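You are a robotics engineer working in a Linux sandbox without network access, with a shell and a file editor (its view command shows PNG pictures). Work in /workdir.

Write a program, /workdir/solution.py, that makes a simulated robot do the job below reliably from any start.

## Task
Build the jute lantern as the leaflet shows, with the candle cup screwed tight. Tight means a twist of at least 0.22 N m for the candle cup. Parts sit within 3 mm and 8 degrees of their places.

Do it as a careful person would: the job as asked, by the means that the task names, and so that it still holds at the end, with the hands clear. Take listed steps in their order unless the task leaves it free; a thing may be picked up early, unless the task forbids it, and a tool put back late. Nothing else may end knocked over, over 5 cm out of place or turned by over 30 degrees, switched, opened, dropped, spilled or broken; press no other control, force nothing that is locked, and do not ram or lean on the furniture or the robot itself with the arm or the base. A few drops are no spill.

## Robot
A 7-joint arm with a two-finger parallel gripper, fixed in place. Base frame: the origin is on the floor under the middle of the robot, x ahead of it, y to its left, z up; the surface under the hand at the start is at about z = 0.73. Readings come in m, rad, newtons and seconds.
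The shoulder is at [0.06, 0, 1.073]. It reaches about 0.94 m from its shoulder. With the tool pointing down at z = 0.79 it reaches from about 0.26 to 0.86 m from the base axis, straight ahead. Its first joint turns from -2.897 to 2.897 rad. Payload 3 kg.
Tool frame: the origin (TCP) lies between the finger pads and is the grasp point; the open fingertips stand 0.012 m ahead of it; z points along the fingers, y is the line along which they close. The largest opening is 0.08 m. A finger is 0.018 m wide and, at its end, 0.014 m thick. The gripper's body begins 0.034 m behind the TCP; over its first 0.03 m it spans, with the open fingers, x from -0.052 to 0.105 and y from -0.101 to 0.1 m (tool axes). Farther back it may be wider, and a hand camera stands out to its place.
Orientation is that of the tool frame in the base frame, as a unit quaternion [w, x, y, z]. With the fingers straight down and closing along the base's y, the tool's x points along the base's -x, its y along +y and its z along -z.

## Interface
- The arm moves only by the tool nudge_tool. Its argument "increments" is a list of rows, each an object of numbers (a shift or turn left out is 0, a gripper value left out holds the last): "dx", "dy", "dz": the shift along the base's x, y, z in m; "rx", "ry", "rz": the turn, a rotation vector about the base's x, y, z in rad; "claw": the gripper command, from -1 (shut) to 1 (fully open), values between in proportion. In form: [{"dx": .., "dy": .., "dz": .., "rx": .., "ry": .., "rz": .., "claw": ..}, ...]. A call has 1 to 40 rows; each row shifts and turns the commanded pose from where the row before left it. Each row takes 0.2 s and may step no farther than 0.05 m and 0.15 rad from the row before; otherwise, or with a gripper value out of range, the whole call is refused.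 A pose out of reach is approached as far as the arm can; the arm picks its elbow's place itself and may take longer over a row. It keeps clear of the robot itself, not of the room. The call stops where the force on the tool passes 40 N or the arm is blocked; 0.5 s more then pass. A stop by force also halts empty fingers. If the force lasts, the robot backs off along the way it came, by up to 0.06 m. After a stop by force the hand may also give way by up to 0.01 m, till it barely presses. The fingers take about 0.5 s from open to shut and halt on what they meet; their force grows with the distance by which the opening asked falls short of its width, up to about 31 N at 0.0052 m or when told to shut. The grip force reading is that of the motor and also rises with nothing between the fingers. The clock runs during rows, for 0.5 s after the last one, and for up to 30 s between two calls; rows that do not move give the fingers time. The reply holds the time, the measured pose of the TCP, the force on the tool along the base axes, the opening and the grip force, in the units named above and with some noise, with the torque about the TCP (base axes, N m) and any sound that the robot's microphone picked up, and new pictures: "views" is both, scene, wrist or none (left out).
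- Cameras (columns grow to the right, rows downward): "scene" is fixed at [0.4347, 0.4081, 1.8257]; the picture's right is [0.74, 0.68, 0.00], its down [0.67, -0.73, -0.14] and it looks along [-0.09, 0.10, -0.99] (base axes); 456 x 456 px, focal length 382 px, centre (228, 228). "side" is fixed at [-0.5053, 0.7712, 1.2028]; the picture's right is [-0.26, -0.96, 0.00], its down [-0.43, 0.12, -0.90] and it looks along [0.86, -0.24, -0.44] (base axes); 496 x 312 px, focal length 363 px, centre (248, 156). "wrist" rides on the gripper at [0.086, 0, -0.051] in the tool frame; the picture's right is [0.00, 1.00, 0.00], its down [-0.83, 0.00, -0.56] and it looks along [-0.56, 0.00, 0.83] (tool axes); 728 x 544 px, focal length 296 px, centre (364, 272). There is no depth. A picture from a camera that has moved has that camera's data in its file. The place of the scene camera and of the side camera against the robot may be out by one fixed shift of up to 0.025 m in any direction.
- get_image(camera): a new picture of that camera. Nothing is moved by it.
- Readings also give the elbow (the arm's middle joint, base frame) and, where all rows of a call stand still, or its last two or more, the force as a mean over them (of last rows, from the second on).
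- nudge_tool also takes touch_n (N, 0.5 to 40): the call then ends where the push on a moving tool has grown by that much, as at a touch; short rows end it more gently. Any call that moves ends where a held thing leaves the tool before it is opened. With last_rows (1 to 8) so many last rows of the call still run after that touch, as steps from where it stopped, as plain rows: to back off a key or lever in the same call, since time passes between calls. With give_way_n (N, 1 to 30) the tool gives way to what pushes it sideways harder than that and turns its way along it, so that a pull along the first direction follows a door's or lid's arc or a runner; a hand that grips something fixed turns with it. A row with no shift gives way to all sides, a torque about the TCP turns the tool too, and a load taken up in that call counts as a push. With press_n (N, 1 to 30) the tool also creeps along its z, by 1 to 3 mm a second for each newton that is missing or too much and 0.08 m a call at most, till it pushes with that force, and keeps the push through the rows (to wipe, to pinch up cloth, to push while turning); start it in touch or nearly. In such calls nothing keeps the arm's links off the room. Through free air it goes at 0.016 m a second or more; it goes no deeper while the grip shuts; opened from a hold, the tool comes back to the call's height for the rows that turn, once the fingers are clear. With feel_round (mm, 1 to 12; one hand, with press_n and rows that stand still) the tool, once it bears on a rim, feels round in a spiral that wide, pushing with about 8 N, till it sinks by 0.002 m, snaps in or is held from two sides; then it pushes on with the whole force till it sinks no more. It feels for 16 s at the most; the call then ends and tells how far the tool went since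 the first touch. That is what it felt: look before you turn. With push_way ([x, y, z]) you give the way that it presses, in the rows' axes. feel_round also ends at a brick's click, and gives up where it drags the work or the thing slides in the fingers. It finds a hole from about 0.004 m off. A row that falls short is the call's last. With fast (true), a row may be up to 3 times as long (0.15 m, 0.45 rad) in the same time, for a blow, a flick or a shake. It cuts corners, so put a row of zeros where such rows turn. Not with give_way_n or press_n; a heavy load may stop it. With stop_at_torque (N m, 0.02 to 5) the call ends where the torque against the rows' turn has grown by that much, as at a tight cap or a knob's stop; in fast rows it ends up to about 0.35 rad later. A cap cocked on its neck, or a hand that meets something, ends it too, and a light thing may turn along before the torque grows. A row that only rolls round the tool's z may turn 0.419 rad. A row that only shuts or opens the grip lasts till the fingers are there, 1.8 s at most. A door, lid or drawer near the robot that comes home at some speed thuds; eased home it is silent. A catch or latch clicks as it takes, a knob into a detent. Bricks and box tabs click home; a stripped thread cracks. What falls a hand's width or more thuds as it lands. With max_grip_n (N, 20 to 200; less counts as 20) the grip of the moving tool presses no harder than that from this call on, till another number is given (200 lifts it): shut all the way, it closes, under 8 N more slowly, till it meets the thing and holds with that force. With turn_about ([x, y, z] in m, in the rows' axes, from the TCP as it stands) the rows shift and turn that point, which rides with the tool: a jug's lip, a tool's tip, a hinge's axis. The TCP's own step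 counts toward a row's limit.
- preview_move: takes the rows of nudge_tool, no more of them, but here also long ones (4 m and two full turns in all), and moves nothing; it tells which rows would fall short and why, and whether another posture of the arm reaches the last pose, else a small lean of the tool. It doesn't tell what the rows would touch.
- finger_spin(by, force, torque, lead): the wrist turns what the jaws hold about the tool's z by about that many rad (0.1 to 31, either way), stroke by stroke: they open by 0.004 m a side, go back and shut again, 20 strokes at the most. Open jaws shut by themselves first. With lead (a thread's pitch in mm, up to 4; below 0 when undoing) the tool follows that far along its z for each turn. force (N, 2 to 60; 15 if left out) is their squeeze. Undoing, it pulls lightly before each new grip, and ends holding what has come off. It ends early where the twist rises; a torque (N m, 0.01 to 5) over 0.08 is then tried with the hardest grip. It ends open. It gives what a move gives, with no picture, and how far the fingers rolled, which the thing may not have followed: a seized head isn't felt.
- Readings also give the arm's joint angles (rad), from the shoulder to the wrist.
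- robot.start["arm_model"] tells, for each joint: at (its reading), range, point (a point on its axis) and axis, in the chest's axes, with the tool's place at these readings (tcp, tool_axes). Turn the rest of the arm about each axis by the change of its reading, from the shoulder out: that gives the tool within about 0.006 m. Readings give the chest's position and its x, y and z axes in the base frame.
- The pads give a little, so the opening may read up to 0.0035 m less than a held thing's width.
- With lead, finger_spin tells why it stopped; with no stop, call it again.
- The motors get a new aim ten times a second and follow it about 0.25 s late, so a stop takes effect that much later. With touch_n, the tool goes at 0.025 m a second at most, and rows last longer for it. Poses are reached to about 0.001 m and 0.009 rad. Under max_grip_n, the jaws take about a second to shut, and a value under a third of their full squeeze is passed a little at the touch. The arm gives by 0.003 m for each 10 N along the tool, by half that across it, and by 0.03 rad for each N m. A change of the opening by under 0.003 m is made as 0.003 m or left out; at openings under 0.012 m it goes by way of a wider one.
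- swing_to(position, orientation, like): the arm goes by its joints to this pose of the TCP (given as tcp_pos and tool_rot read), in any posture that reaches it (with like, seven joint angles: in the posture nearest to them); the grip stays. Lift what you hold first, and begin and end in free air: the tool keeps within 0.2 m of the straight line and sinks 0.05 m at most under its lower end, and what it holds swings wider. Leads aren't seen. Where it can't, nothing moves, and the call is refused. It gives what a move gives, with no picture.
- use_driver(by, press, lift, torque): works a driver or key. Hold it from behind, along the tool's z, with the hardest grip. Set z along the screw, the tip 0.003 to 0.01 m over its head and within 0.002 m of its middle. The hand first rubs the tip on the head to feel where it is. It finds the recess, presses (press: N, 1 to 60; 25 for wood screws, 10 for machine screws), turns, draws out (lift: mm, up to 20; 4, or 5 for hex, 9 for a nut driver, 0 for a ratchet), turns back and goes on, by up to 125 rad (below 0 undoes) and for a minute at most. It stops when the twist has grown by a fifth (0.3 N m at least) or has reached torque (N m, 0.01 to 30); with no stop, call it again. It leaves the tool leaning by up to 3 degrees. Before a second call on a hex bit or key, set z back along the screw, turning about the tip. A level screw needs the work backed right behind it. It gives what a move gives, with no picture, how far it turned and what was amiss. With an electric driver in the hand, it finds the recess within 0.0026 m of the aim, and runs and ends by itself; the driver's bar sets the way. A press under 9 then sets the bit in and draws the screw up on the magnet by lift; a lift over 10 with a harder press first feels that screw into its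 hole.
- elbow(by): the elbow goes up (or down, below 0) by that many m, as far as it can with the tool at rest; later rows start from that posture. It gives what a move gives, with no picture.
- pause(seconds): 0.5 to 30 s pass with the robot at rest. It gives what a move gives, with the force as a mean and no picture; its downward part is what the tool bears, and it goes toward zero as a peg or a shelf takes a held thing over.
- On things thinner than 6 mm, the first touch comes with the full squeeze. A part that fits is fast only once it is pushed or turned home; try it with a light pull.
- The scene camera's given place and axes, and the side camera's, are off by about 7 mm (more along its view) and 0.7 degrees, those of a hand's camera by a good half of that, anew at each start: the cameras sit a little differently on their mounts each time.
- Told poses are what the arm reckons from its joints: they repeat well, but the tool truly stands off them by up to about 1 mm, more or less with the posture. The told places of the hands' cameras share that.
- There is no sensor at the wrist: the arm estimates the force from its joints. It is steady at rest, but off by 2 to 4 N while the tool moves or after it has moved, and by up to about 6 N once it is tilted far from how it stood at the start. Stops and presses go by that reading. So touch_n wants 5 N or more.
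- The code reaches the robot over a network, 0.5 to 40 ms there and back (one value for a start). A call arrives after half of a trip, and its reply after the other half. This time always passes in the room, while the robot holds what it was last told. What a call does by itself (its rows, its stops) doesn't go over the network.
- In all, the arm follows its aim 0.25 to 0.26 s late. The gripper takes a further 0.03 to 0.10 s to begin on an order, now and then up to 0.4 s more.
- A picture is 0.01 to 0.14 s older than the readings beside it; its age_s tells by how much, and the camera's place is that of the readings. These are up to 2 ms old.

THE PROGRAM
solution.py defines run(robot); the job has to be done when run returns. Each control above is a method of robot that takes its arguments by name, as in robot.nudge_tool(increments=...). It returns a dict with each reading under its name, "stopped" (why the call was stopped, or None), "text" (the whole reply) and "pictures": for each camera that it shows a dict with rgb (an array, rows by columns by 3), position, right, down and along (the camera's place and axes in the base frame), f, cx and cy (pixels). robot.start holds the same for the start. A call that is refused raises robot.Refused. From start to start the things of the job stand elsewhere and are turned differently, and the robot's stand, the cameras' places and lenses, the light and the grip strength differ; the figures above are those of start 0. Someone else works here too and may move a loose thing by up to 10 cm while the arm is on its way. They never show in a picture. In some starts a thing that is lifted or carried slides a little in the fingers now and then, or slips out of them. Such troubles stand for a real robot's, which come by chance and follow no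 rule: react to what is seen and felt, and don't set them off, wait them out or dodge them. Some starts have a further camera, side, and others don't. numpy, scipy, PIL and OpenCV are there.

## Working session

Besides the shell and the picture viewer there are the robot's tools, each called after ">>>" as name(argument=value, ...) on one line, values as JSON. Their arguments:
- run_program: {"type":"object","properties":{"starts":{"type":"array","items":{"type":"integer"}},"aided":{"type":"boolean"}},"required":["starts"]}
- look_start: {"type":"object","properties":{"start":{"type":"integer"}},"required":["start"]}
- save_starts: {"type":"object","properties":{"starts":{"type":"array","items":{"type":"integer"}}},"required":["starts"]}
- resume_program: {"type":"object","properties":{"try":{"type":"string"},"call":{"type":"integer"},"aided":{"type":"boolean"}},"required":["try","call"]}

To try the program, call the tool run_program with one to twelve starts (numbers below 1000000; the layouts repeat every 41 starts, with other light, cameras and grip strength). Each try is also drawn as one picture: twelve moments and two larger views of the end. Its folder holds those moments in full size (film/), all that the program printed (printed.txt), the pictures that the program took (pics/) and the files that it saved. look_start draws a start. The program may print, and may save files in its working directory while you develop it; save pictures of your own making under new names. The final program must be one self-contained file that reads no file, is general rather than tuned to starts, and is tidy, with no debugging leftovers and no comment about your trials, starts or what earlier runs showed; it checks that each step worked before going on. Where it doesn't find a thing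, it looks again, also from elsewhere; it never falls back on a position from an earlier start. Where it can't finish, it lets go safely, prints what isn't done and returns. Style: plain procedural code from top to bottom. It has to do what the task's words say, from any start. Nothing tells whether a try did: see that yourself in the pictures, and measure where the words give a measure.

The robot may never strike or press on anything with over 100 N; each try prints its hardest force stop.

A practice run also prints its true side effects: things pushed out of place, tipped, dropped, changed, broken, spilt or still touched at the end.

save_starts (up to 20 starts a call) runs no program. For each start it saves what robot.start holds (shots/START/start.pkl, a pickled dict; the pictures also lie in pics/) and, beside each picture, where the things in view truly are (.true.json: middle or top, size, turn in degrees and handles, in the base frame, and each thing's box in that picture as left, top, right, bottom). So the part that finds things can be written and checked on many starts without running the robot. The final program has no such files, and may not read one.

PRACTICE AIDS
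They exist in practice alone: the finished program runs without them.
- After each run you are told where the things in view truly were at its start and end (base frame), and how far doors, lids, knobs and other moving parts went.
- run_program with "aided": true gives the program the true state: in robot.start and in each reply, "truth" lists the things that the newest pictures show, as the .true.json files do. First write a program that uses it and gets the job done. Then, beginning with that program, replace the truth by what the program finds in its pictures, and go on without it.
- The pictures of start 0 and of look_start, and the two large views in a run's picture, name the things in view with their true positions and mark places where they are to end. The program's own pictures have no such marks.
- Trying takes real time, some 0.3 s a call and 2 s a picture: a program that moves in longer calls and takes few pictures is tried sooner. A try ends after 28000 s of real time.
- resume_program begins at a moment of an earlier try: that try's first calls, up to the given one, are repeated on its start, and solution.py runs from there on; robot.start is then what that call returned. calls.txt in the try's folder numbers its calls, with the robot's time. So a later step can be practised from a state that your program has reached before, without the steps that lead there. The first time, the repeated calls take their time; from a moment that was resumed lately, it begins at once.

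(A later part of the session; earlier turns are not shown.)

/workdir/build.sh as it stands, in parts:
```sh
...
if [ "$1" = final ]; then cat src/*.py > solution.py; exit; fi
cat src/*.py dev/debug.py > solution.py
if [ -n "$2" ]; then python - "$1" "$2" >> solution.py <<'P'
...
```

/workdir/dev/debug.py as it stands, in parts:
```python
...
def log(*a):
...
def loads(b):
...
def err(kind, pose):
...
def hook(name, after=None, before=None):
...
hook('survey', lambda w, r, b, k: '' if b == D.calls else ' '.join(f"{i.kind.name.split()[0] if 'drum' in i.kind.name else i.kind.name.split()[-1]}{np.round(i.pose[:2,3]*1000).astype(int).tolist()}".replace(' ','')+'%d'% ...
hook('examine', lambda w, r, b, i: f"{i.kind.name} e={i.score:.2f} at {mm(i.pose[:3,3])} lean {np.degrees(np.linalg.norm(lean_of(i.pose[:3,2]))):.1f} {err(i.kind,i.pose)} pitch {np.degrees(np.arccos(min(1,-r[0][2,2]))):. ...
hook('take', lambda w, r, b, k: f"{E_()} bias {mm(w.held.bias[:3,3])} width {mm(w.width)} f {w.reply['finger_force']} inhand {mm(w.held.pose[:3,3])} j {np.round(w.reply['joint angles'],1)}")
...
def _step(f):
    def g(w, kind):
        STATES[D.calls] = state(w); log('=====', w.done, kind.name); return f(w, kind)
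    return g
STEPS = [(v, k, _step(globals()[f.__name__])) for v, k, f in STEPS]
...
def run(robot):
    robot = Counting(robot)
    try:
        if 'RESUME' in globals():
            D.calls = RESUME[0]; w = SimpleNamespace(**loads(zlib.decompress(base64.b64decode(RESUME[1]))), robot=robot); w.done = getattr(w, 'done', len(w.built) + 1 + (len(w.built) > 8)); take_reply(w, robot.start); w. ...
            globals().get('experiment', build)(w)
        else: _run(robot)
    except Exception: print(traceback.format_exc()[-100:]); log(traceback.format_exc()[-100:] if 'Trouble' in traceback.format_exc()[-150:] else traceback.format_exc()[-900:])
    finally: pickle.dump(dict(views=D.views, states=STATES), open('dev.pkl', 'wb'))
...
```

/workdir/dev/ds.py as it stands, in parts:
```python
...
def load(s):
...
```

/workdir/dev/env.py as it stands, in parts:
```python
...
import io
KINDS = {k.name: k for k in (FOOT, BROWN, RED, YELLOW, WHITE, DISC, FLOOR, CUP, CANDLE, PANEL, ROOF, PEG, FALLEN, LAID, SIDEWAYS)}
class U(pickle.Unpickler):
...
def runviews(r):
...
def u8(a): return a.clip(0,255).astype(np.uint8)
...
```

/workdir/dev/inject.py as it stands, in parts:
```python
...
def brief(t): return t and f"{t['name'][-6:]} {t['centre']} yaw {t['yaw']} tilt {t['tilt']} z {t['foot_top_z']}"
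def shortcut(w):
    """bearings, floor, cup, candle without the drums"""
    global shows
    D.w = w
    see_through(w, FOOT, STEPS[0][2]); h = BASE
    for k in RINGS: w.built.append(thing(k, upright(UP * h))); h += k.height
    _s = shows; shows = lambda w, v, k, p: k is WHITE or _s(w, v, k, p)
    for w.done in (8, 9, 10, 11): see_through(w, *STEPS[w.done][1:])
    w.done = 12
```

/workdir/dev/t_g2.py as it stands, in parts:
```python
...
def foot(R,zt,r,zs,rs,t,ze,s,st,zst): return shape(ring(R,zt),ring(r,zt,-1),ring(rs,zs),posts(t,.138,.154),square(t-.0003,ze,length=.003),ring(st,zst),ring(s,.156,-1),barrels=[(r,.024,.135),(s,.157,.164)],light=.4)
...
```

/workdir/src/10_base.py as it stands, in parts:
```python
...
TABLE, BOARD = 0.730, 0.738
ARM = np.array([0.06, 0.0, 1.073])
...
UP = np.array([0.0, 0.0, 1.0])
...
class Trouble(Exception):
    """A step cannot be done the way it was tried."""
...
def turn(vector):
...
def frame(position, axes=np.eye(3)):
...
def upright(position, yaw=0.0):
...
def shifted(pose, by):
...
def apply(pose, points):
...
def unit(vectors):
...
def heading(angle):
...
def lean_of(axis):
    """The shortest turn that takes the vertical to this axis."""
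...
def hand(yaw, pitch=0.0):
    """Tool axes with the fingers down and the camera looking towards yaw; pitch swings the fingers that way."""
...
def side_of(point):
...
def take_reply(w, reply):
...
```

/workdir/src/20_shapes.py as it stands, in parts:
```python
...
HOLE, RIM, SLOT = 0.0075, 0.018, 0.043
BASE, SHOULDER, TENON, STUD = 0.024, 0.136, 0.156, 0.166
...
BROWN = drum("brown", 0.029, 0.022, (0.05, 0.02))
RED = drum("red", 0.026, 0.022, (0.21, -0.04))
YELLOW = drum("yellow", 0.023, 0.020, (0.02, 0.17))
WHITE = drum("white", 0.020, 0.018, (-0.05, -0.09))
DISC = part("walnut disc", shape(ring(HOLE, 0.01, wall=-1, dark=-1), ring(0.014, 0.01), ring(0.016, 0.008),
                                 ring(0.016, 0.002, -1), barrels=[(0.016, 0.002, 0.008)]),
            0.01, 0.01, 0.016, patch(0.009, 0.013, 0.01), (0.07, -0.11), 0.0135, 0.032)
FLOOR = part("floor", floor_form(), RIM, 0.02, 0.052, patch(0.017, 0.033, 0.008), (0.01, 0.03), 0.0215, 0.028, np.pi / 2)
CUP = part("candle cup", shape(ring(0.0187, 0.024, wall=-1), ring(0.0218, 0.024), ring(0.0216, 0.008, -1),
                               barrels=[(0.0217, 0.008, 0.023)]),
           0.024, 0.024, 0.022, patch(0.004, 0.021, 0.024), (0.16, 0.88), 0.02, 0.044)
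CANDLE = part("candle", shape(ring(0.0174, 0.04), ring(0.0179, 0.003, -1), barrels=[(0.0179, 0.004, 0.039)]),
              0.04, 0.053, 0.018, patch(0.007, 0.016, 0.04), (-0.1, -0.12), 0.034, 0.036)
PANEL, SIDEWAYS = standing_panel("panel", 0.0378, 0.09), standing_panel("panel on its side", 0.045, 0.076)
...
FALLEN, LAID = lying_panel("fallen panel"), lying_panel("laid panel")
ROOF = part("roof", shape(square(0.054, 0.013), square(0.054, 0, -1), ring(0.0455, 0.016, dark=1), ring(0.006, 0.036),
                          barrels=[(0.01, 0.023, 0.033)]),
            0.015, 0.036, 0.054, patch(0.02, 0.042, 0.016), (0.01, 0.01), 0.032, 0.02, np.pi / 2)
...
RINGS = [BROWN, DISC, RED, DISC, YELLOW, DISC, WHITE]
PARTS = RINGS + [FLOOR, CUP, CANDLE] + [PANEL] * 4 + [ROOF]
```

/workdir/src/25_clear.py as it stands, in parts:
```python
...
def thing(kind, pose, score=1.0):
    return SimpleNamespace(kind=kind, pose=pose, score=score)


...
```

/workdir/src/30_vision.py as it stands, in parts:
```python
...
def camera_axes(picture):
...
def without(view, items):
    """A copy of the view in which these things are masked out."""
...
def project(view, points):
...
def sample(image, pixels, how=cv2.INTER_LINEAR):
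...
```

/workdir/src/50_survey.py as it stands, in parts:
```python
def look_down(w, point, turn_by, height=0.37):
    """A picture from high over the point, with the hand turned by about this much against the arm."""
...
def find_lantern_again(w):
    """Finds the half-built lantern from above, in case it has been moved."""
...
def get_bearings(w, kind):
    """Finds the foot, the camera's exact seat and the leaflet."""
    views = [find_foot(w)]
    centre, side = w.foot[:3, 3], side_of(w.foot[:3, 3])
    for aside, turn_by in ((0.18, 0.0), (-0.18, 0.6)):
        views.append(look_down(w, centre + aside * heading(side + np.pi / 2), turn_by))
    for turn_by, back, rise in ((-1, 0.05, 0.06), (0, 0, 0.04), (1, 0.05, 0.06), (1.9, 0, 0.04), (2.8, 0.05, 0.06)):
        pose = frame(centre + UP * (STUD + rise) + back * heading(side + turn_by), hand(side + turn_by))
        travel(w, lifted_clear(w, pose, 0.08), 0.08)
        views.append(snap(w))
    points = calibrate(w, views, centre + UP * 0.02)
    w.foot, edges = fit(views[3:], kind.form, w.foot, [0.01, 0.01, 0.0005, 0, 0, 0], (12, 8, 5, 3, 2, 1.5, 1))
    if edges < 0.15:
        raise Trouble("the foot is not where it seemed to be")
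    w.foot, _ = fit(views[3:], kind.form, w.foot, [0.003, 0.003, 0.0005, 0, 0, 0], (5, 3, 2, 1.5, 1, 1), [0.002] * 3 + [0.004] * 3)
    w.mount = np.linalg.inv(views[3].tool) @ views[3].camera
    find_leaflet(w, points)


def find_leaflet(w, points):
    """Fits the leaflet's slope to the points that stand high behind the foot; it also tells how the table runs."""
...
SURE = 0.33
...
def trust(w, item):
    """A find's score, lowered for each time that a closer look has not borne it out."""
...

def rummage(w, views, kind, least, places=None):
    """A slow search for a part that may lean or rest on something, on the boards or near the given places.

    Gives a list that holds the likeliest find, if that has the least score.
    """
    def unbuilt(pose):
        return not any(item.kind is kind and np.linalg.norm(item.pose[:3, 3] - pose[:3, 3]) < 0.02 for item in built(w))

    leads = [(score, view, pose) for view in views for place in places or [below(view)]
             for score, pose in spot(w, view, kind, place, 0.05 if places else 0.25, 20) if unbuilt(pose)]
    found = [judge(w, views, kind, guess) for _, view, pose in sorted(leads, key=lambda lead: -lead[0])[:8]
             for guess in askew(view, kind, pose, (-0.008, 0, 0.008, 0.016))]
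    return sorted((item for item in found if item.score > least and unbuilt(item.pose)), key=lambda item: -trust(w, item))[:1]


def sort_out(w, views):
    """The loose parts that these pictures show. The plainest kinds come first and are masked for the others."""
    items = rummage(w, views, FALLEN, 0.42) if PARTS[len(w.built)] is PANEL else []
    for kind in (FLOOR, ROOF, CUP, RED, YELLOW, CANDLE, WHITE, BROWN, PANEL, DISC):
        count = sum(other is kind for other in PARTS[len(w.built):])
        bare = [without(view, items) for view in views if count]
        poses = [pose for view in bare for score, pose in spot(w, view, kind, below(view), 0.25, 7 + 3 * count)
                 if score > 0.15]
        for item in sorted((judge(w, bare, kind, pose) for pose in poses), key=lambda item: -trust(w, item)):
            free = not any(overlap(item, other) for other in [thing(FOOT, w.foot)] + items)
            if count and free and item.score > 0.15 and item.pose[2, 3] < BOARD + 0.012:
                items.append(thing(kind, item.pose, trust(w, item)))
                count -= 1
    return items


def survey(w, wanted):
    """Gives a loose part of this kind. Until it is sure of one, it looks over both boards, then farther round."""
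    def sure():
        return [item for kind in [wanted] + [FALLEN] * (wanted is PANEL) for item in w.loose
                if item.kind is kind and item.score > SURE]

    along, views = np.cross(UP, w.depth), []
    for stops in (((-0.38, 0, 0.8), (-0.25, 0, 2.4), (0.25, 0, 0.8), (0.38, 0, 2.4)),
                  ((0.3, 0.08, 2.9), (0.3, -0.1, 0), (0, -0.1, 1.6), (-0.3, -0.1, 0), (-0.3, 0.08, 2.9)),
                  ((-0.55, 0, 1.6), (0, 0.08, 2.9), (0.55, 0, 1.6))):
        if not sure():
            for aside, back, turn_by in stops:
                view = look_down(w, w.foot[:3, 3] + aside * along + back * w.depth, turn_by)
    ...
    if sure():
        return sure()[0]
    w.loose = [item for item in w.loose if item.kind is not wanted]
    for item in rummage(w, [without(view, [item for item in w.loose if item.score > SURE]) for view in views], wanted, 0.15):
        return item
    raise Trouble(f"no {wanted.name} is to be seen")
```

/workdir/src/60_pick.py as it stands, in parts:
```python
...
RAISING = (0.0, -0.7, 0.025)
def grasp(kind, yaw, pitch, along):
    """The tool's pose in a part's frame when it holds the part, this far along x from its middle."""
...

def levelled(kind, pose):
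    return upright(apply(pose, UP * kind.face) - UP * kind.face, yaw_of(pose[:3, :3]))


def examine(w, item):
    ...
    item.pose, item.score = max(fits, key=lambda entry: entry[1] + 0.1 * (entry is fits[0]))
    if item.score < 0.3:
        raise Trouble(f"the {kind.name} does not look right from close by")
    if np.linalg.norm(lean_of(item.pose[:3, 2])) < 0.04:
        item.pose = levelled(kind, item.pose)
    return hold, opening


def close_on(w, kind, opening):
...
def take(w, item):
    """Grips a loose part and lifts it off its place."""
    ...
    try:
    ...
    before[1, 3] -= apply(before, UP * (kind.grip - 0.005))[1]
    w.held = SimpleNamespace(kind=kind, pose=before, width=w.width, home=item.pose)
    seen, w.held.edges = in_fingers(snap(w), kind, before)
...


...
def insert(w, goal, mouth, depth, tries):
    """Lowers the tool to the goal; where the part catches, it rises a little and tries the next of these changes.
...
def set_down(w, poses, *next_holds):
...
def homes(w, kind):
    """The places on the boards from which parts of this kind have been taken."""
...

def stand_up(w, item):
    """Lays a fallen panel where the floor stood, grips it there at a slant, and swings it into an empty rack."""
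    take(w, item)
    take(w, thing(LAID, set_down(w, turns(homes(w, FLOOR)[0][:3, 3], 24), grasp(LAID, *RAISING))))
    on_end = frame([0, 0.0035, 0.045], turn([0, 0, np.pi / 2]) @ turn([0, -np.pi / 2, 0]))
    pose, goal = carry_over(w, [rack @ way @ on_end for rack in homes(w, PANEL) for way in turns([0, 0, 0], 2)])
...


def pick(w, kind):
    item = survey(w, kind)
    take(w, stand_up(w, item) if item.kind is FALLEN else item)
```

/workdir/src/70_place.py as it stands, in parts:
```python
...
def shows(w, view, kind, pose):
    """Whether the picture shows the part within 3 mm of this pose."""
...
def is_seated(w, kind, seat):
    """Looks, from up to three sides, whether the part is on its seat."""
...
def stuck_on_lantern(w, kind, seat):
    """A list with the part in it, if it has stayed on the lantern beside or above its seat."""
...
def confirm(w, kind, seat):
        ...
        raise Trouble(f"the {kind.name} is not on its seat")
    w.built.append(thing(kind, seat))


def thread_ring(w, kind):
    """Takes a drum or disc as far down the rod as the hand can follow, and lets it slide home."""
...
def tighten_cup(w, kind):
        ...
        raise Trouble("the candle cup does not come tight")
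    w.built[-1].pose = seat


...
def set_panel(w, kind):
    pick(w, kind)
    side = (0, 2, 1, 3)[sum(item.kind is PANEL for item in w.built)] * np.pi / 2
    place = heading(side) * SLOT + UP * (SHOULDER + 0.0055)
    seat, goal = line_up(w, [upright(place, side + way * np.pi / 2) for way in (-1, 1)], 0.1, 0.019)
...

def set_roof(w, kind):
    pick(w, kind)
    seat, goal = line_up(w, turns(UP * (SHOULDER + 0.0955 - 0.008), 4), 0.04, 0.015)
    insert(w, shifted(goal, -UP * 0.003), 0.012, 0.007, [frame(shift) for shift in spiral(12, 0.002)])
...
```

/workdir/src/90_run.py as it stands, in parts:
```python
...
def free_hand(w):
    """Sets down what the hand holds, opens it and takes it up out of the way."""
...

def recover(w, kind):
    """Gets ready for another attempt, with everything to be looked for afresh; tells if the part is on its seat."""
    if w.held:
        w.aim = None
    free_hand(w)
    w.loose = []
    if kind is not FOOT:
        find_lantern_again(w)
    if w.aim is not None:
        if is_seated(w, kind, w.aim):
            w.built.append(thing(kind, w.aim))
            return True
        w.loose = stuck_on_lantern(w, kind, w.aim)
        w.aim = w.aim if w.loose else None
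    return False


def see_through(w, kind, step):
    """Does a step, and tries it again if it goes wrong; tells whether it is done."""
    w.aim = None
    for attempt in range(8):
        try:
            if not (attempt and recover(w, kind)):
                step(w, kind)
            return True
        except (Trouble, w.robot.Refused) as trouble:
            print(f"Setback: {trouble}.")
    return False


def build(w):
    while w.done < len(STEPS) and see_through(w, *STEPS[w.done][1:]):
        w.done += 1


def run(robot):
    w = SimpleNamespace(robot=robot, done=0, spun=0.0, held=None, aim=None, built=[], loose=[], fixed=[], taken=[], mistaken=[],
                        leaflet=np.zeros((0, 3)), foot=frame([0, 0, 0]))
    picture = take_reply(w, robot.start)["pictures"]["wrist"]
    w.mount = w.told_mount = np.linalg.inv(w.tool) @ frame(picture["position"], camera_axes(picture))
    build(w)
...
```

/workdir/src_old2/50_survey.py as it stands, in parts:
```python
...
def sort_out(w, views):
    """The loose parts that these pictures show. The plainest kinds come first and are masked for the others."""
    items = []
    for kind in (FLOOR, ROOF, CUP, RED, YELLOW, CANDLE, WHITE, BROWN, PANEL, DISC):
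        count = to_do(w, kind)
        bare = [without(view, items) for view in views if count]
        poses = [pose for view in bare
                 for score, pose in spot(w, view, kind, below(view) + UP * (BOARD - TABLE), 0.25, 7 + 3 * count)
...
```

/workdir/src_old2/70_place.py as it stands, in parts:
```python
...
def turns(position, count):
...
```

```bash
cd /workdir && cp src_old5/20_shapes.py src/20_shapes.py && sed -i 's/PEG, FALLEN, LAID, SIDEWAYS)}/PEG, FALLEN, LAID)}/' dev/env.py dev/debug.py && python - <<'E'
def sub(p,a,b,n=1):
    s=open(p).read(); assert s.count(a)>=1,(p,a); assert n!=1 or s.count(a)==1,(p,a,s.count(a)); open(p,'w').write(s.replace(a,b))
S='src/50_survey.py'; P='src/60_pick.py'; L='src/70_place.py'; R='src/90_run.py'
sub('src/25_clear.py','''    return SimpleNamespace(kind=kind, pose=pose, score=score)''','''    return SimpleNamespace(kind=kind, pose=pose, score=score, on_its_side=False)''')
sub(S,'''def rummage(w, views, kind, least, places=None):''','''def is_built(w, kind, pose):
    """Whether a find is only a part that is on the lantern already."""
    top = apply(pose, UP * kind.face)
    return any(item.kind is kind and np.linalg.norm(apply(item.pose, UP * kind.face) - top) < 0.025 for item in built(w))


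def rummage(w, views, kind, least, places=None):''')
sub(S,'''    def unbuilt(pose):
        return not any(item.kind is kind and np.linalg.norm(item.pose[:3, 3] - pose[:3, 3]) < 0.02 for item in built(w))

''','')
sub(S,"20) if unbuilt(pose)]","20) if not is_built(w, kind, pose)]")
sub(S,'''    return sorted((item for item in found if item.score > least and unbuilt(item.pose)), key=lambda item: -trust(w, item))[:1]''',
'''    found = [item for item in found if item.score > least and not is_built(w, kind, item.pose)]
    return sorted(found, key=lambda item: -trust(w, item))[:1]


def but_for(views, items):
    """The views with those of the finds masked out that are sure."""
    return [without(view, [item for item in items if item.score > SURE]) for view in views]''')
sub(S,'''    items = rummage(w, views, FALLEN, 0.42) if PARTS[len(w.built)] is PANEL else []
    for kind in (FLOOR, ROOF, CUP, RED, YELLOW, CANDLE, WHITE, BROWN, PANEL, DISC):
''','''    items = []
    for kind in (FLOOR, ROOF, CUP, RED, YELLOW, CANDLE, WHITE, BROWN, PANEL, DISC):
        if kind is PANEL and PARTS[len(w.built)] is PANEL:
            items += [thing(FALLEN, item.pose, trust(w, item)) for item in rummage(w, but_for(views, items), FALLEN, 0.45)]
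''')
sub(S,'''    def sure():
        return [item for kind in [wanted] + [FALLEN] * (wanted is PANEL) for item in w.loose
                if item.kind is kind and item.score > SURE]

    along, views = np.cross(UP, w.depth), []
''','''    def sure():
        return [item for kind in kinds for item in w.loose if item.kind is kind and item.score > SURE]

    kinds, along, views = [wanted] + [FALLEN] * (wanted is PANEL), np.cross(UP, w.depth), []
''')
sub(S,'''    w.loose = [item for item in w.loose if item.kind is not wanted]
    for item in rummage(w, [without(view, [item for item in w.loose if item.score > SURE]) for view in views], wanted, 0.15):
        return item
    raise Trouble(f"no {wanted.name} is to be seen")''','''    w.loose = [item for item in w.loose if all(item.kind is not kind for kind in kinds)]
    found = [item for kind in kinds for item in rummage(w, but_for(views, w.loose), kind, 0.15)]
    if not found:
        raise Trouble(f"no {wanted.name} is to be seen")
    return max(found, key=lambda item: trust(w, item))''')
sub(P,'''def levelled(kind, pose):''','''def shows_winding(view, pose):
    """Whether a standing panel has its winding uppermost instead of its smooth rail."""
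    strip = np.array([np.linspace([-0.022, y, PANEL.face], [0.022, y, PANEL.face], 110) for y in (-0.001, 0, 0.001)])
    light = np.log(sample(view.rgb, project(view, apply(pose, strip))).mean((0, 2)) + 8)
    return np.std(gaussian_filter1d(light, 1) - gaussian_filter1d(light, 6)) > 0.04


def levelled(kind, pose):''')
sub(P,'''    if item.score < 0.3:
        raise Trouble(f"the {kind.name} does not look right from close by")
''','''    if item.score < (0.45 if kind is FALLEN else 0.3) or is_built(w, kind, item.pose):
        raise Trouble(f"the {kind.name} does not look right from close by")
''')
sub(P,'''        item.pose = levelled(kind, item.pose)
    return hold, opening
''','''        item.pose = levelled(kind, item.pose)
    item.on_its_side = kind is PANEL and all(shows_winding(view, item.pose) for view in views)
    return shifted(hold, -UP * 0.012 * item.on_its_side), opening
''')
sub(P,'''    w.held = SimpleNamespace(kind=kind, pose=before, width=w.width, home=item.pose)''',
'''    home = item.pose if item.pose[2, 3] < BOARD + 0.02 else (homes(w, kind) or [item.pose])[-1]
    w.held = SimpleNamespace(kind=kind, pose=before, width=w.width, home=home)''')
sub(P,'''def stand_up(w, item):
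    """Lays a fallen panel where the floor stood, grips it there at a slant, and swings it into an empty rack."""
    take(w, item)
    take(w, thing(LAID, set_down(w, turns(homes(w, FLOOR)[0][:3, 3], 24), grasp(LAID, *RAISING))))
''','''def free_spot(w):
    """Poses at the place where the floor stood, turned to all sides."""
    return turns((homes(w, FLOOR) or [w.held.home])[0][:3, 3], 24)


def stand_up(w):
    """Lays the fallen panel in the hand on the free spot, grips it there at a slant, and swings it into a rack."""
    take(w, thing(LAID, set_down(w, free_spot(w), grasp(LAID, *RAISING))))
''')
sub(P,'''    item = survey(w, kind)
    take(w, stand_up(w, item) if item.kind is FALLEN else item)''','''    """Takes a part of this kind, the right way up."""
    item = survey(w, kind)
    take(w, item)
    if item.on_its_side:
        set_down(w, [pose @ frame([0, -0.038, 0], turn([-0.45, 0, 0])) for pose in free_spot(w)])
        raise Trouble("a panel stood on its side and had to be laid flat")
    if item.kind is FALLEN:
        take(w, stand_up(w))''')
sub(L,'''    w.built.append(thing(kind, seat))

''','''    w.built.append(thing(kind, seat))
    w.aim = None

''')
sub(L,'''    w.built[-1].pose = seat
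''','''    w.built[-1].pose, w.tight = seat, True
''')
sub(L,'''    side = (0, 2, 1, 3)[sum(item.kind is PANEL for item in w.built)] * np.pi / 2
''','''    side = next(side for side in np.array([0, 2, 1, 3]) * np.pi / 2
                if all(item.pose[:3, 3] @ heading(side) < SLOT / 2 for item in w.built))
''')
sub(L,'''def set_roof(w, kind):
    pick(w, kind)
''','''def check_panels(w):
    """Looks whether all the panels are still in their slots; one that is not counts as unbuilt again."""
    view = look_down(w, w.foot[:3, 3], 0.8, 0.45)
    for index, item in enumerate(w.built):
        if item.kind is PANEL and not (shows(w, view, PANEL, w.foot @ item.pose) or is_seated(w, PANEL, item.pose)):
            w.aim = w.built.pop(index).pose
            raise Trouble("a panel has left its slot")


def set_roof(w, kind):
    check_panels(w)
    pick(w, kind)
''')
sub(S,'''    find_leaflet(w, points)

''','''    find_leaflet(w, points)
    w.found = True

''')
s=open(R).read()
a=s.index('def recover(w, kind):')
s=s[:a]+'''def recover(w, kind):
    """Gets ready for another attempt: looks whether the part has come to rest on the lantern, and forgets the rest."""
    if w.held:
        w.aim = None
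    free_hand(w)
    w.loose = []
    if w.found:
        find_lantern_again(w)
    if w.aim is not None:
        if is_seated(w, kind, w.aim):
            w.built.append(thing(kind, w.aim))
        else:
            w.loose = stuck_on_lantern(w, kind, w.aim)
        w.aim = w.aim if w.loose else None


def steps_left(w):
    return STEPS[w.found + len(w.built) + w.tight:]


def build(w):
    """Does the steps in their order. After a setback it goes on from how things stand, up to eight times a step."""
    setbacks, troubled = [], False
    while steps_left(w) and setbacks.count(len(steps_left(w))) < 8:
        _, kind, step = steps_left(w)[0]
        try:
            (recover if troubled else step)(w, kind)
            troubled = False
        except (Trouble, w.robot.Refused) as trouble:
            print(f"Setback: {trouble}.")
            setbacks.append(len(steps_left(w)))
            troubled = True


def run(robot):
    w = SimpleNamespace(robot=robot, found=False, spun=0.0, tight=False, held=None, aim=None, foot=frame([0, 0, 0]),
                        built=[], loose=[], fixed=[], taken=[], mistaken=[], leaflet=np.zeros((0, 3)))
    picture = take_reply(w, robot.start)["pictures"]["wrist"]
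    w.mount = w.told_mount = np.linalg.inv(w.tool) @ frame(picture["position"], camera_axes(picture))
    build(w)
    try:
        free_hand(w)
    except (Trouble, robot.Refused) as trouble:
        print(f"The hand is not clear, because {trouble}.")
    undone = [f"{verb} the {kind.name}" for verb, kind, _ in steps_left(w)]
    print(f"Not done: {', '.join(undone)}." if undone else "The lantern is built.")
'''
open(R,'w').write(s)
D='dev/debug.py'
sub(D,"log('=====', w.done, kind.name)","log('=====', len(STEPS) - len(steps_left(w)), kind.name)")
sub(D,"w.done = getattr(w, 'done', len(w.built) + 1 + (len(w.built) > 8)); take_reply","w.found = True; w.tight = getattr(w, 'tight', getattr(w, 'done', 0) > 10); [setattr(i, 'on_its_side', False) for i in w.loose + w.taken]; take_reply")
sub(D,"lean {np.degrees(np.linalg.norm(lean_of(i.pose[:3,2]))):.1f} {err(i.kind,i.pose)}","lean {np.degrees(np.linalg.norm(lean_of(i.pose[:3,2]))):.1f} {'SIDE ' * i.on_its_side}{err(i.kind,i.pose)}")
open(D,'a').write("hook('check_panels', lambda w, r, b: f'views {len(D.views) - b} {[round(f[1], 2) for f in D.fits[-4:]]}', lambda w: len(D.views))\n")
s=open('dev/inject.py').read()
s=s[:s.index('def shortcut')]+'''def one_step(w):
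    global STEPS
    S = STEPS; STEPS = S[:len(S) - len(steps_left(w)) + 1]; build(w); STEPS = S
def shortcut(w):
    """bearings, floor, cup, candle without the drums"""
    global shows
    D.w = w
    one_step(w); h = BASE
    for k in RINGS: w.built.append(thing(k, upright(UP * h))); h += k.height
    _s = shows; shows = lambda w, v, k, p: k is WHITE or _s(w, v, k, p)
    for _ in range(4): one_step(w)
'''
open('dev/inject.py','w').write(s)
E
./build.sh runs/054_start56 573 && python -c "import solution" ; rm -f log.txt; cat dev/x_drop2.py | head -30
```

```text
# ---- practice only: lets the held part go at a chosen row of the carry
D.drop = None
_getattr = Counting.__getattr__
def _inj(s, n):
    g = _getattr(s, n)
    if n != 'nudge_tool': return g
    def h(**k):
        if D.drop is not None and getattr(D, 'w', None) and D.w.held:
            rows = k['increments']
            if D.drop < len(rows):
                rows = [dict(r) for r in rows[:D.drop + 3]]; rows[D.drop]['claw'] = claw(min(0.08, D.w.held.width + 0.012)); k['increments'] = rows + [{}] * 2
                log('INJECT', D.w.held.kind.name, 'row', D.drop, mm(D.w.tool[:3, 3])); D.drop = None; D.w.held.width = 1.0
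            else: D.drop -= len(rows)
        return g(**k)
    return h
Counting.__getattr__ = _inj
def brief(t): return t and f"{t['name'][-6:]} {t['centre']} yaw {t['yaw']} tilt {t['tilt']} z {t['foot_top_z']}"
def shortcut(w):
    """bearings, floor, cup, candle without the drums"""
    global shows
    D.w = w
    see_through(w, FOOT, STEPS[0][2]); h = BASE
    for k in RINGS: w.built.append(thing(k, upright(UP * h))); h += k.height
    _s = shows; shows = lambda w, v, k, p: k is WHITE or _s(w, v, k, p)
    for w.done in (8, 9, 10, 11): see_through(w, *STEPS[w.done][1:])
    w.done = 12
def build(w):
    shortcut(w)
    dice = np.random.default_rng(int(abs(w.foot[0, 3]) * 1e5))
```

```bash
cd /workdir && cat > dev/multi.py <<'E'
# python dev/multi.py [exp.py] RUN:CALL RUN:CALL ...   dev build that resumes whichever moment it is started at
import pickle,sys,base64,zlib,glob
a=sys.argv[1:]; exp=open(a.pop(0)).read() if a[0].endswith('.py') else ''
s=''.join(open(f).read() for f in sorted(glob.glob('src/*.py')))+open('dev/debug.py').read()
R=[]
for x in a:
    r,c=x.split(':'); c=int(c); d=pickle.load(open('runs/'+r+'/dev.pkl','rb'))
    st=d['states'].get(c) or [v for v in d['views'] if v['call']==c][0]['state']
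    R.append((c,base64.b64encode(zlib.compress(st)).decode()))
s+='RESUMES=%r\n'%R+'''_run2 = run
def run(robot):
    global RESUME
    RESUME = min(RESUMES, key=lambda r: np.linalg.norm(loads(zlib.decompress(base64.b64decode(r[1])))['tool'][:3, 3] - robot.start['tcp_pos']))
    _run2(robot)
'''+exp
open('solution.py','w').write(s)
E
python dev/multi.py 054_start56:573 056_start46:485
```

```text
(no output)
```

>>> resume_program(try="054_start56", call=573, aided=true)

```text
start 56: the program ran to its end; ended at 1840 s after 345 calls; force stops 0; side effects: none; picture: runs/057_start56/film.png
truly, at the start (base frame, m): wound drum middle [0.59, 0.279, 0.749], turned 46.0 degrees; walnut disc middle [0.495, 0.362, 0.743], turned 178.0 degrees; wound drum middle [0.574, 0.435, 0.749], turned -110.0 degrees; walnut disc middle [0.492, 0.43, 0.743], turned 11.0 degrees; wound drum middle [0.695, 0.395, 0.748], turned -61.0 degrees; walnut disc middle [0.508, 0.304, 0.743], turned -143.0 degrees; wound drum middle [0.585, 0.357, 0.747], turned -87.0 degrees; slotted lantern floor middle [0.507, -0.059, 0.748], turned 178.0 degrees; battery candle middle [0.519, -0.149, 0.764], turned 122.0 degrees; wound shade panel middle [0.664, -0.105, 0.783], turned -92.0 degrees; wound shade panel middle [0.714, -0.107, 0.783], turned -92.0 degrees; wound shade panel middle [0.66, -0.245, 0.783], turned -92.0 degrees; wound shade panel middle [0.71, -0.247, 0.783], turned -92.0 degrees; lantern roof middle [0.573, -0.315, 0.756], turned -179.0 degrees; candle cup middle [0.619, -0.116, 0.75], turned -104.0 degrees; shade board middle [0.577, -0.173, 0.739], turned -92.0 degrees
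truly, at the end (base frame, m): wound drum middle [0.615, 0.12, 0.765], turned 6.0 degrees; walnut disc middle [0.615, 0.12, 0.843], turned 138.0 degrees; wound drum middle [0.615, 0.12, 0.797], turned -148.0 degrees; walnut disc middle [0.615, 0.12, 0.813], turned -4.0 degrees; wound drum middle [0.615, 0.12, 0.828], turned -101.0 degrees; walnut disc middle [0.614, 0.12, 0.781], turned 133.0 degrees; wound drum middle [0.615, 0.12, 0.857], turned -130.0 degrees; slotted lantern floor middle [0.615, 0.12, 0.876], turned 159.0 degrees; battery candle middle [0.616, 0.12, 0.924], turned 148.0 degrees; wound shade panel middle [0.63, 0.158, 0.917], turned 159.0 degrees; wound shade panel middle [0.575, 0.135, 0.917], turned -111.0 degrees; wound shade panel middle [0.656, 0.105, 0.916], turned 69.0 degrees; wound shade panel middle [0.6, 0.08, 0.917], turned 159.0 degrees; lantern roof middle [0.616, 0.12, 0.97], turned -111.0 degrees; candle cup middle [0.615, 0.12, 0.898], turned -92.0 degrees; lantern foot middle [0.615, 0.12, 0.813], turned -107.0 degrees
Setback: the fallen panel does not look right from close by.
Setback: a panel stood on its side and had to be laid flat.
Setback: the fingers did not close on the panel.
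Setback: the laid panel does not go in.
Setback: the laid panel slipped out of the fingers.
Setback: the laid panel slipped out of the fingers.
```

>>> resume_program(try="056_start46", call=485, aided=true)

```text
start 46: the program ran to its end; ended at 1111 s after 131 calls; force stops 0; side effects: none; picture: runs/058_start46/film.png
truly, at the start (base frame, m): wound drum middle [0.274, 0.525, 0.749], turned 70.0 degrees; walnut disc middle [0.093, 0.529, 0.743], turned 94.0 degrees; wound drum middle [0.097, 0.692, 0.749], turned 74.0 degrees; walnut disc middle [0.158, 0.625, 0.743], turned 130.0 degrees; wound drum middle [0.243, 0.747, 0.746], turned 152.0 degrees; walnut disc middle [0.198, 0.484, 0.743], turned -125.0 degrees; wound drum middle [0.037, 0.57, 0.747], turned 113.0 degrees; slotted lantern floor middle [0.454, 0.16, 0.748], turned -47.0 degrees; battery candle middle [0.493, 0.249, 0.764], turned 36.0 degrees; wound shade panel middle [0.596, 0.279, 0.783], turned -47.0 degrees; wound shade panel middle [0.633, 0.313, 0.783], turned -47.0 degrees; wound shade panel middle [0.692, 0.177, 0.783], turned -47.0 degrees; wound shade panel middle [0.728, 0.211, 0.783], turned -47.0 degrees; lantern roof middle [0.563, 0.043, 0.756], turned -47.0 degrees; candle cup middle [0.609, 0.149, 0.75], turned -19.0 degrees; shade board middle [0.582, 0.17, 0.739], turned -47.0 degrees
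truly, at the end (base frame, m): wound drum middle [0.386, 0.412, 0.765], turned 31.0 degrees; walnut disc middle [0.386, 0.413, 0.813], turned -13.0 degrees; wound drum middle [0.386, 0.413, 0.797], turned 56.0 degrees; walnut disc middle [0.386, 0.413, 0.843], turned 90.0 degrees; wound drum middle [0.385, 0.413, 0.828], turned 86.0 degrees; walnut disc middle [0.385, 0.413, 0.781], turned -166.0 degrees; wound drum middle [0.386, 0.413, 0.857], turned 50.0 degrees; slotted lantern floor middle [0.386, 0.413, 0.876], turned -64.0 degrees; battery candle middle [0.386, 0.414, 0.924], turned 85.0 degrees; wound shade panel middle [0.425, 0.431, 0.917], turned -64.0 degrees; wound shade panel middle [0.369, 0.45, 0.917], turned -154.0 degrees; wound shade panel middle [0.347, 0.395, 0.917], turned -64.0 degrees; wound shade panel middle [0.405, 0.374, 0.917], turned -154.0 degrees; lantern roof middle [0.386, 0.414, 0.97], turned 26.0 degrees; candle cup middle [0.386, 0.413, 0.898], turned 154.0 degrees; lantern foot middle [0.386, 0.413, 0.813], turned -63.0 degrees
Setback: the panel slipped out of the fingers.
```

```bash
cd /workdir && cut -c1-210 runs/057_start56/log.txt | awk '/  stop  \[/{n++; if(n>3) next} !/  stop  \[/{n=0} {print}'; grep check_panels runs/058_start46/log.txt
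```

```text
[573 v0] ===== 15 panel
[585 v4] rummage fallen panel  .
[590 v5] swing_to  None [0.4711, 0.2846, 1.1204] None [ 0.57 -0.18  0.03  2.14  0.01  1.18 -0.8 ]
[602 v9] rummage fallen panel  .
[611 v12] rummage fallen panel  .
[611 v12] rummage panel 0.37@[684.0, -234.4, 731.2] lean 12 .
[611 v12] rummage fallen panel 0.37@[838.6, -17.2, 732.0] lean 3 .
[611 v12] survey roof[587,-314]69
[618 v14] TROUBLE in examine the fallen panel does not look right from close by last fit 0.26
[618 v14] TROUBLE in take the fallen panel does not look right from close by last fit 0.26
[624 v15] find_lantern_again [615.4, 119.9, 730.0]
[624 v15] ===== 15 panel
[636 v19] rummage fallen panel  .
[636 v19] survey roof[587,-315]79 panel[696,-163]63
[641 v21] examine panel e=0.56 at [698.0, -161.4, 733.1] lean 0.0 SIDE err [-3.0, -6.4, 2.1] yaw 89.9 pitch 0 open 0.023 wrist 0.7 room 20.0
[647 v22] take e=0.35 bias [0.2, 0.0, -0.4] width 6.2 f 24.8 inhand [-0.6, -0.1, 62.6] j [ 0.   0.7 -0.3  1.8  0.3  0.7 -1.6]
[651 v22]   stop  [0.4982, -0.0646, 0.7977] [-1.7, 0.7, 1.4] 0.0062
[653 v22] set_down [474.0, -78.5, 738.0] F [-1.0, 1.0, -1.8] j [ 0.4  0.3 -0.5  2.3 -0.1  0.9  1.1]
[658 v23] find_lantern_again [615.3, 119.8, 730.0]
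[658 v23] ===== 15 panel
[670 v27] rummage fallen panel 0.83@[515.6, -59.7, 738.4] lean 0 .
[670 v27] survey roof[588,-315]79 panel[516,-60]83 panel[670,-103]22
[675 v29] examine fallen panel e=0.72 at [516.3, -59.6, 738.0] lean 0.0 err [0.3, -0.6, -0.5] yaw -89.5 pitch 0 open 0.080 wrist 1.4 room 20.0
[681 v30] take e=0.52 bias [-0.5, 0.0, 0.9] width 64.0 f 16.9 inhand [24.8, -0.0, 12.3] j [-0.   0.4 -0.   2.5  0.1  0.2 -2.2]
[685 v30]   stop  [0.501, -0.0349, 0.7506] [-0.4, 0.2, 3.1] 0.0644
[687 v30] set_down [506.9, -59.5, 738.0] F [0.2, 0.1, -1.7] j [-0.1  0.4 -0.   2.6 -0.   0.2 -1.9]
[693 v32] examine laid panel e=0.69 at [507.2, -59.9, 738.4] lean 0.0 err [0.2, 0.1, -0.1] yaw 89.8 pitch 40 open 0.080 wrist -1.9 room 20.0
[699 v33] take e=0.44 bias [1.0, 0.0, 0.6] width 64.4 f 15.1 inhand [12.9, -0.9, 31.7] j [-0.3  0.5 -0.1  2.2  0.7  1.   0.4]
[704 v33]   stop  [0.6474, -0.2444, 0.8146] [-0.3, -0.9, 1.8] 0.0644
[704 v33] insert calls 2 off [-0.2, 0.3, 3.3] F [-0.3, -0.9, 1.8]
[709 v33] swing_to  None [0.517, -0.203, 1.121] None [-0.42 -0.18  0.    2.14  0.    1.18 -0.8 ]
[714 v35] examine panel e=0.37 at [672.9, -244.7, 737.5] lean 0.0 SIDE err [-24.1, 1.3, 29.5] yaw 0.5 pitch 0 open 0.023 wrist 1.1 room 20.0
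[718 v35] grip to 0.0 width 0.0 f 18.8 F [-1.2, 0.0, 0.8]
[719 v35] TROUBLE in take the fingers did not close on the panel last fit 0.37
[725 v36] find_lantern_again [615.5, 119.9, 730.0]
[725 v36] ===== 15 panel
[737 v40] rummage fallen panel 0.92@[697.0, -245.8, 748.9] lean 1 .
[737 v40] survey roof[588,-314]81 panel[697,-246]92 panel[471,510]20
[742 v42] examine fallen panel e=0.70 at [696.8, -246.2, 749.2] lean 0.0 err [-0.2, -0.2, -0.3] yaw 89.9 pitch 0 open 0.080 wrist -0.5 room 16.100000381469727
[748 v43] take e=0.46 bias [0.1, 0.1, 0.0] width 64.4 f 15.2 inhand [0.3, 0.0, 12.0] j [-0.4  0.8 -0.   1.6  0.   0.7 -0.3]
[752 v43]   stop  [0.5073, -0.0594, 0.7505] [-1.9, -0.6, 2.6] 0.0644
[754 v43] set_down [506.9, -59.5, 738.0] F [-0.7, -0.1, -0.9] j [-0.2  0.4  0.   2.5 -0.1  0.2 -0.1]
[758 v45] examine laid panel e=0.81 at [507.1, -59.6, 738.1] lean 0.0 err [0.1, -0.6, -0.4] yaw -89.9 pitch 40 open 0.080 wrist -0.7 room 11.800000190734863
[764 v46] take e=0.48 bias [1.1, -0.0, 0.3] width 64.4 f 15.1 inhand [12.8, 0.2, 32.5] j [-0.1  0.7  0.   1.9 -0.1  1.3 -0. ]
[769 v46] follow SHORT [0.3, -0.5, 34.6] at [716.0, -105.9, 846.2] j [-0.53  0.74  0.37  2.17 -0.02 -0.58 -0.31] 
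[771 v46] follow SHORT [1.4, -0.2, 16.8] at [718.1, -105.7, 828.4] j [-0.6   0.81  0.46  2.14  0.07 -0.57 -0.45] 
[773 v46] follow SHORT [2.2, -1.5, 11.1] at [716.9, -106.9, 822.7] j [-0.57  0.81  0.41  2.13  0.   -0.58 -0.39] 
[775 v46] follow SHORT [1.9, -1.7, 8.2] at [719.6, -107.2, 819.8] j [-0.52  0.81  0.35  2.12 -0.05 -0.57 -0.3 ] 
[777 v46]   stop  [0.7177, -0.1073, 0.8264] [-1.9, -0.6, 3.5] 0.0644
[779 v46] follow SHORT [2.4, -2.1, 9.7] at [721.1, -107.6, 821.3] j [-0.57  0.82  0.42  2.12  0.01 -0.57 -0.4 ] 
[780 v46] follow SHORT [4.8, -1.6, -0.2] at [717.5, -107.0, 827.4] j [-0.57  0.8   0.42  2.14  0.01 -0.57 -0.39] 
[781 v46]   stop  [0.717, -0.1069, 0.8263] [-0.2, -2.0, 0.1] 0.0644
[783 v46] follow SHORT [1.4, -1.7, 10.1] at [721.1, -107.2, 821.7] j [-0.57  0.82  0.42  2.12  0.02 -0.57 -0.4 ] 
[784 v46] follow SHORT [6.0, -1.5, -0.2] at [717.7, -106.8, 827.4] j [-0.58  0.8   0.43  2.14  0.02 -0.57 -0.4 ] 
[785 v46] follow SHORT [5.5, -1.7, 15.6] at [717.2, -107.0, 827.2] j [-0.53  0.79  0.37  2.14 -0.04 -0.57 -0.32] 
[787 v46] follow SHORT [0.2, -1.0, 19.3] at [720.9, -106.6, 830.9] j [-0.49  0.78  0.32  2.13 -0.07 -0.57 -0.26] 
[788 v46] follow SHORT [5.3, -1.6, 1.1] at [716.0, -106.9, 834.0] j [-0.58  0.78  0.43  2.15  0.02 -0.58 -0.39] 
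[789 v46] follow SHORT [4.7, -1.2, 21.3] at [715.4, -106.5, 832.9] j [-0.6   0.79  0.46  2.15  0.05 -0.57 -0.43] 
[791 v46]   stop  [0.7241, -0.1069, 0.826] [-0.2, -1.3, -0.1] 0.0644
[792 v46] follow SHORT [7.3, -1.8, 1.8] at [717.0, -107.1, 829.8] j [-0.6   0.81  0.46  2.14  0.05 -0.58 -0.45] 
[793 v46]   stop  [0.7149, -0.107, 0.8263] [1.2, -0.6, 0.3] 0.0644
[793 v46] TROUBLE in insert the laid panel does not go in last fit 0.48
[797 v46] HEARD thud
[797 v46]   stop stopped in row 10: the held thing left the tool; the command [0.5378, -0.0584, 0.8417] [-1.1, 1.0, -0.3] 0.0581
[797 v46] TROUBLE in follow the laid panel slipped out of the fingers last fit 0.48
[797 v46] TROUBLE in set_down the laid panel slipped out of the fingers last fit 0.48
[802 v47] find_lantern_again [615.6, 120.0, 730.0]
[802 v47] ===== 15 panel
[804 v47] swing_to  None [0.5431, 0.1283, 1.1203] None [ 0.25 -0.18  0.01  2.14 -0.    1.17 -0.8 ]
[816 v51] rummage fallen panel 0.91@[500.9, -58.9, 738.2] lean 1 .
[816 v51] survey roof[588,-315]80 panel[501,-59]91 panel[661,-268]28
[821 v53] examine fallen panel e=0.75 at [501.3, -58.4, 738.2] lean 0.0 err [-0.7, -0.4, -0.3] yaw -89.9 pitch 0 open 0.080 wrist -0.7 room 20.0
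[827 v54] take e=0.64 bias [0.2, 0.1, -0.6] width 64.4 f 15.9 inhand [-25.0, 0.3, 11.8] j [-0.1  0.3 -0.   2.6  0.   0.2 -0.2]
[831 v54]   stop  [0.483, -0.0595, 0.7505] [-0.5, -0.5, 3.4] 0.0644
[833 v54] set_down [506.9, -59.5, 738.0] F [0.2, -0.1, 0.2] j [-0.1  0.3 -0.   2.6  0.   0.2 -0.2]
[839 v56] examine laid panel e=0.71 at [509.4, -59.5, 738.4] lean 0.0 err [0.4, -0.5, -0.1] yaw 89.7 pitch 40 open 0.080 wrist -0.7 room 10.399999618530273
[845 v57] take e=0.49 bias [1.8, 0.0, 0.6] width 64.4 f 14.7 inhand [12.5, 0.5, 31.3] j [-0.1  0.7 -0.   1.9 -0.1  1.3 -0.1]
[847 v57] HEARD thud
[847 v57]   stop stopped in row 12: the held thing left the tool; the command [0.7177, -0.1064, 1.0623] [-0.9, -1.8, -0.8] 0.0585
[847 v57] TROUBLE in follow the laid panel slipped out of the fingers last fit 0.49
[852 v58] find_lantern_again [615.6, 120.2, 730.0]
[852 v58] ===== 15 panel
[864 v62] rummage fallen panel  .
[864 v62] survey roof[588,-315]81 panel[742,-105]45
[869 v64] examine panel e=0.43 at [741.6, -106.3, 737.4] lean 0.0 err [6.6, -1.3, -0.6] yaw -1.9 pitch 0 open 0.023 wrist 0.9 room 9.699999809265137
[875 v65] take e=0.75 bias [0.3, -0.0, 0.2] width 5.5 f 24.8 inhand [0.1, -0.3, 75.4] j [-0.2  0.7 -0.   1.6  0.   0.8 -1.7]
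[881 v67] check_grip e=0.76 n=1 slide [-0.1, -0.0, 2.8] twist [-0.3  0.1 -0.2] err [0.2, 0.0, 1.0] yaw 0.2
[881 v67] locate e=0.83 top [615.2, 119.5, 886.4] moved [-0.4, -0.8, 0.4] yaw 69.4 lean [-0.02  0.01]
[885 v67] insert calls 2 off [0.7, -0.0, 2.1] F [-2.2, 0.3, 8.0]
[889 v68] is_seated True panel views 1 like 1.00 e=0.62 off [0.8, -0.0, 0.1] err [-0.5, -0.7, -0.1] yaw 0.4 t=1797 real=2512
[889 v68] ===== 16 roof
[893 v70] is_seated True panel views 1 like 0.86 e=0.40 off [0.1, 0.1, -0.1] err [0.4, 1.7, -0.2] yaw 0.4 t=1801 real=2515
[893 v70] check_panels views 2 [np.float64(0.4), np.float64(0.76), np.float64(0.77), np.float64(0.79)]
[898 v72] examine roof e=0.59 at [592.4, -310.3, 738.5] lean 0.0 err [-0.6, -0.3, 0.5] yaw -0.1 pitch 0 open 0.036 wrist -0.0 room 20.0
[904 v73] take e=0.50 bias [-0.2, 0.0, 0.1] width 18.7 f 24.4 inhand [-0.1, -0.1, 31.9] j [-0.3  0.6 -0.2  2.   0.2  0.6 -0.9]
[910 v75] check_grip e=0.57 n=1 slide [0.2, -0.0, -0.1] twist [-0.2 -0.2 -0.3] err [-0.1, -0.2, 0.5] yaw 0.8
[910 v75] locate e=0.70 top [615.4, 119.7, 885.9] moved [0.1, 0.2, -0.4] yaw 69.5 lean [-0.02  0.  ]
[914 v75]   stop  [0.6156, 0.1193, 0.9849] [1.4, 0.5, 1.6] 0.0187
[914 v75] insert calls 2 off [0.3, -0.3, 2.6] F [1.4, 0.5, 1.6]
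[918 v76] is_seated True roof views 1 like 1.00 e=0.67 off [0.3, -0.1, -0.3] err [-0.6, -0.3, 1.4] yaw 0.5 t=1840 real=2558
[591 v31] check_panels views 4 [np.float64(0.34), np.float64(0.37), np.float64(0.33), np.float64(0.67)]
```

```bash
cd /workdir && python - <<'E'
import sys; sys.path.insert(0,'dev')
from env import *
import pickle,re,glob
d=pickle.load(open(glob.glob('shots/*/start.pkl')[0],'rb'))
for j in d['arm_model']['joints'] if isinstance(d['arm_model'],dict) and 'joints' in d['arm_model'] else [d['arm_model']]: print(j)
def bend(pose):
    out=heading(side_of(pose[:3,3]-0.207*pose[:3,2]))
    arm=pose[:3,3]-0.207*pose[:3,2]-ARM
    arm=arm-0.088*unit(arm-(arm@pose[:3,2])*pose[:3,2])
    far=np.linalg.norm(arm)
    fore=np.arccos(arm[2]/far)+np.arccos(np.clip((far**2+0.393**2-0.327**2)/(2*far*0.393),-1,1))+0.21
    return np.pi-fore-np.arctan2(pose[:3,2]@out,-pose[2,2])
V=runviews('057_start56')
L=open('runs/057_start56/log.txt').read()
for m in re.finditer(r'v(\d+)\] take .* j \[(.*)\]',L):
    v=V[int(m.group(1))]; print(m.group(2), round(bend(shifted(v.tool,UP*0.025)),2))
print(bend(frame([.717,-.107,.826],hand(-0.03,0.87))), bend(frame([0.3784, 0.3288, 0.9958],hand(0))))
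ims=[u8(V[i].rgb) for i in (32,33,34,46)]
cv2.imwrite('dev_a.png',np.vstack([np.hstack(ims[:2]),np.hstack(ims[2:])])[...,::-1])
E
```

```text
{'at': [1.64026, -0.4098, 0.24103, 2.54504, 0.11362, 0.99868, 1.80013], 'range': [[-2.86234, 2.86234], [-1.72788, 1.72788], [-2.86234, 2.86234], [0.10472, 3.03687], [-2.86234, 2.86234], [-0.57596, 3.12414], [-3.64774, 2.07694]], 'point': [[0.06, 0.0, 0.0], [0.06, 0.0, 0.0], [0.0687, -0.1256, 0.2898], [0.044, -0.0537, 0.3218], [-0.0487, 0.3018, 0.1828], [-0.0487, 0.3018, 0.1828], [-0.0687, 0.3875, 0.0758]], 'axis': [[0.0, 0.0, 1.0], [-0.9976, -0.0695, 0.0], [0.0277, -0.3975, 0.9172], [-0.9536, -0.2858, -0.0951], [-0.1914, 0.8187, -0.5414], [-0.9738, -0.2275, 0.0002], [-0.0003, 0.0001, -1.0]], 'slides': [False, False, False, False, False, False, False], 'tcp': [-0.0688, 0.3875, -0.0242], 'tool_axes': [[-1.0, -0.0002, 0.0003], [-0.0002, 1.0, 0.0001], [-0.0003, 0.0001, -1.0]]}
 0.   0.7 -0.3  1.8  0.3  0.7 -1.6 0.69
-0.   0.4 -0.   2.5  0.1  0.2 -2.2 0.23
-0.3  0.5 -0.1  2.2  0.7  1.   0.4 0.87
-0.4  0.8 -0.   1.6  0.   0.7 -0.3 0.7
-0.1  0.7  0.   1.9 -0.1  1.3 -0.  1.29
-0.1  0.3 -0.   2.6  0.   0.2 -0.2 0.2
-0.1  0.7 -0.   1.9 -0.1  1.3 -0.1 1.3
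-0.2  0.7 -0.   1.6  0.   0.8 -1.7 0.8
-0.3  0.6 -0.2  2.   0.2  0.6 -0.9 0.56
-0.6090583056495841 0.8389285851094725
```

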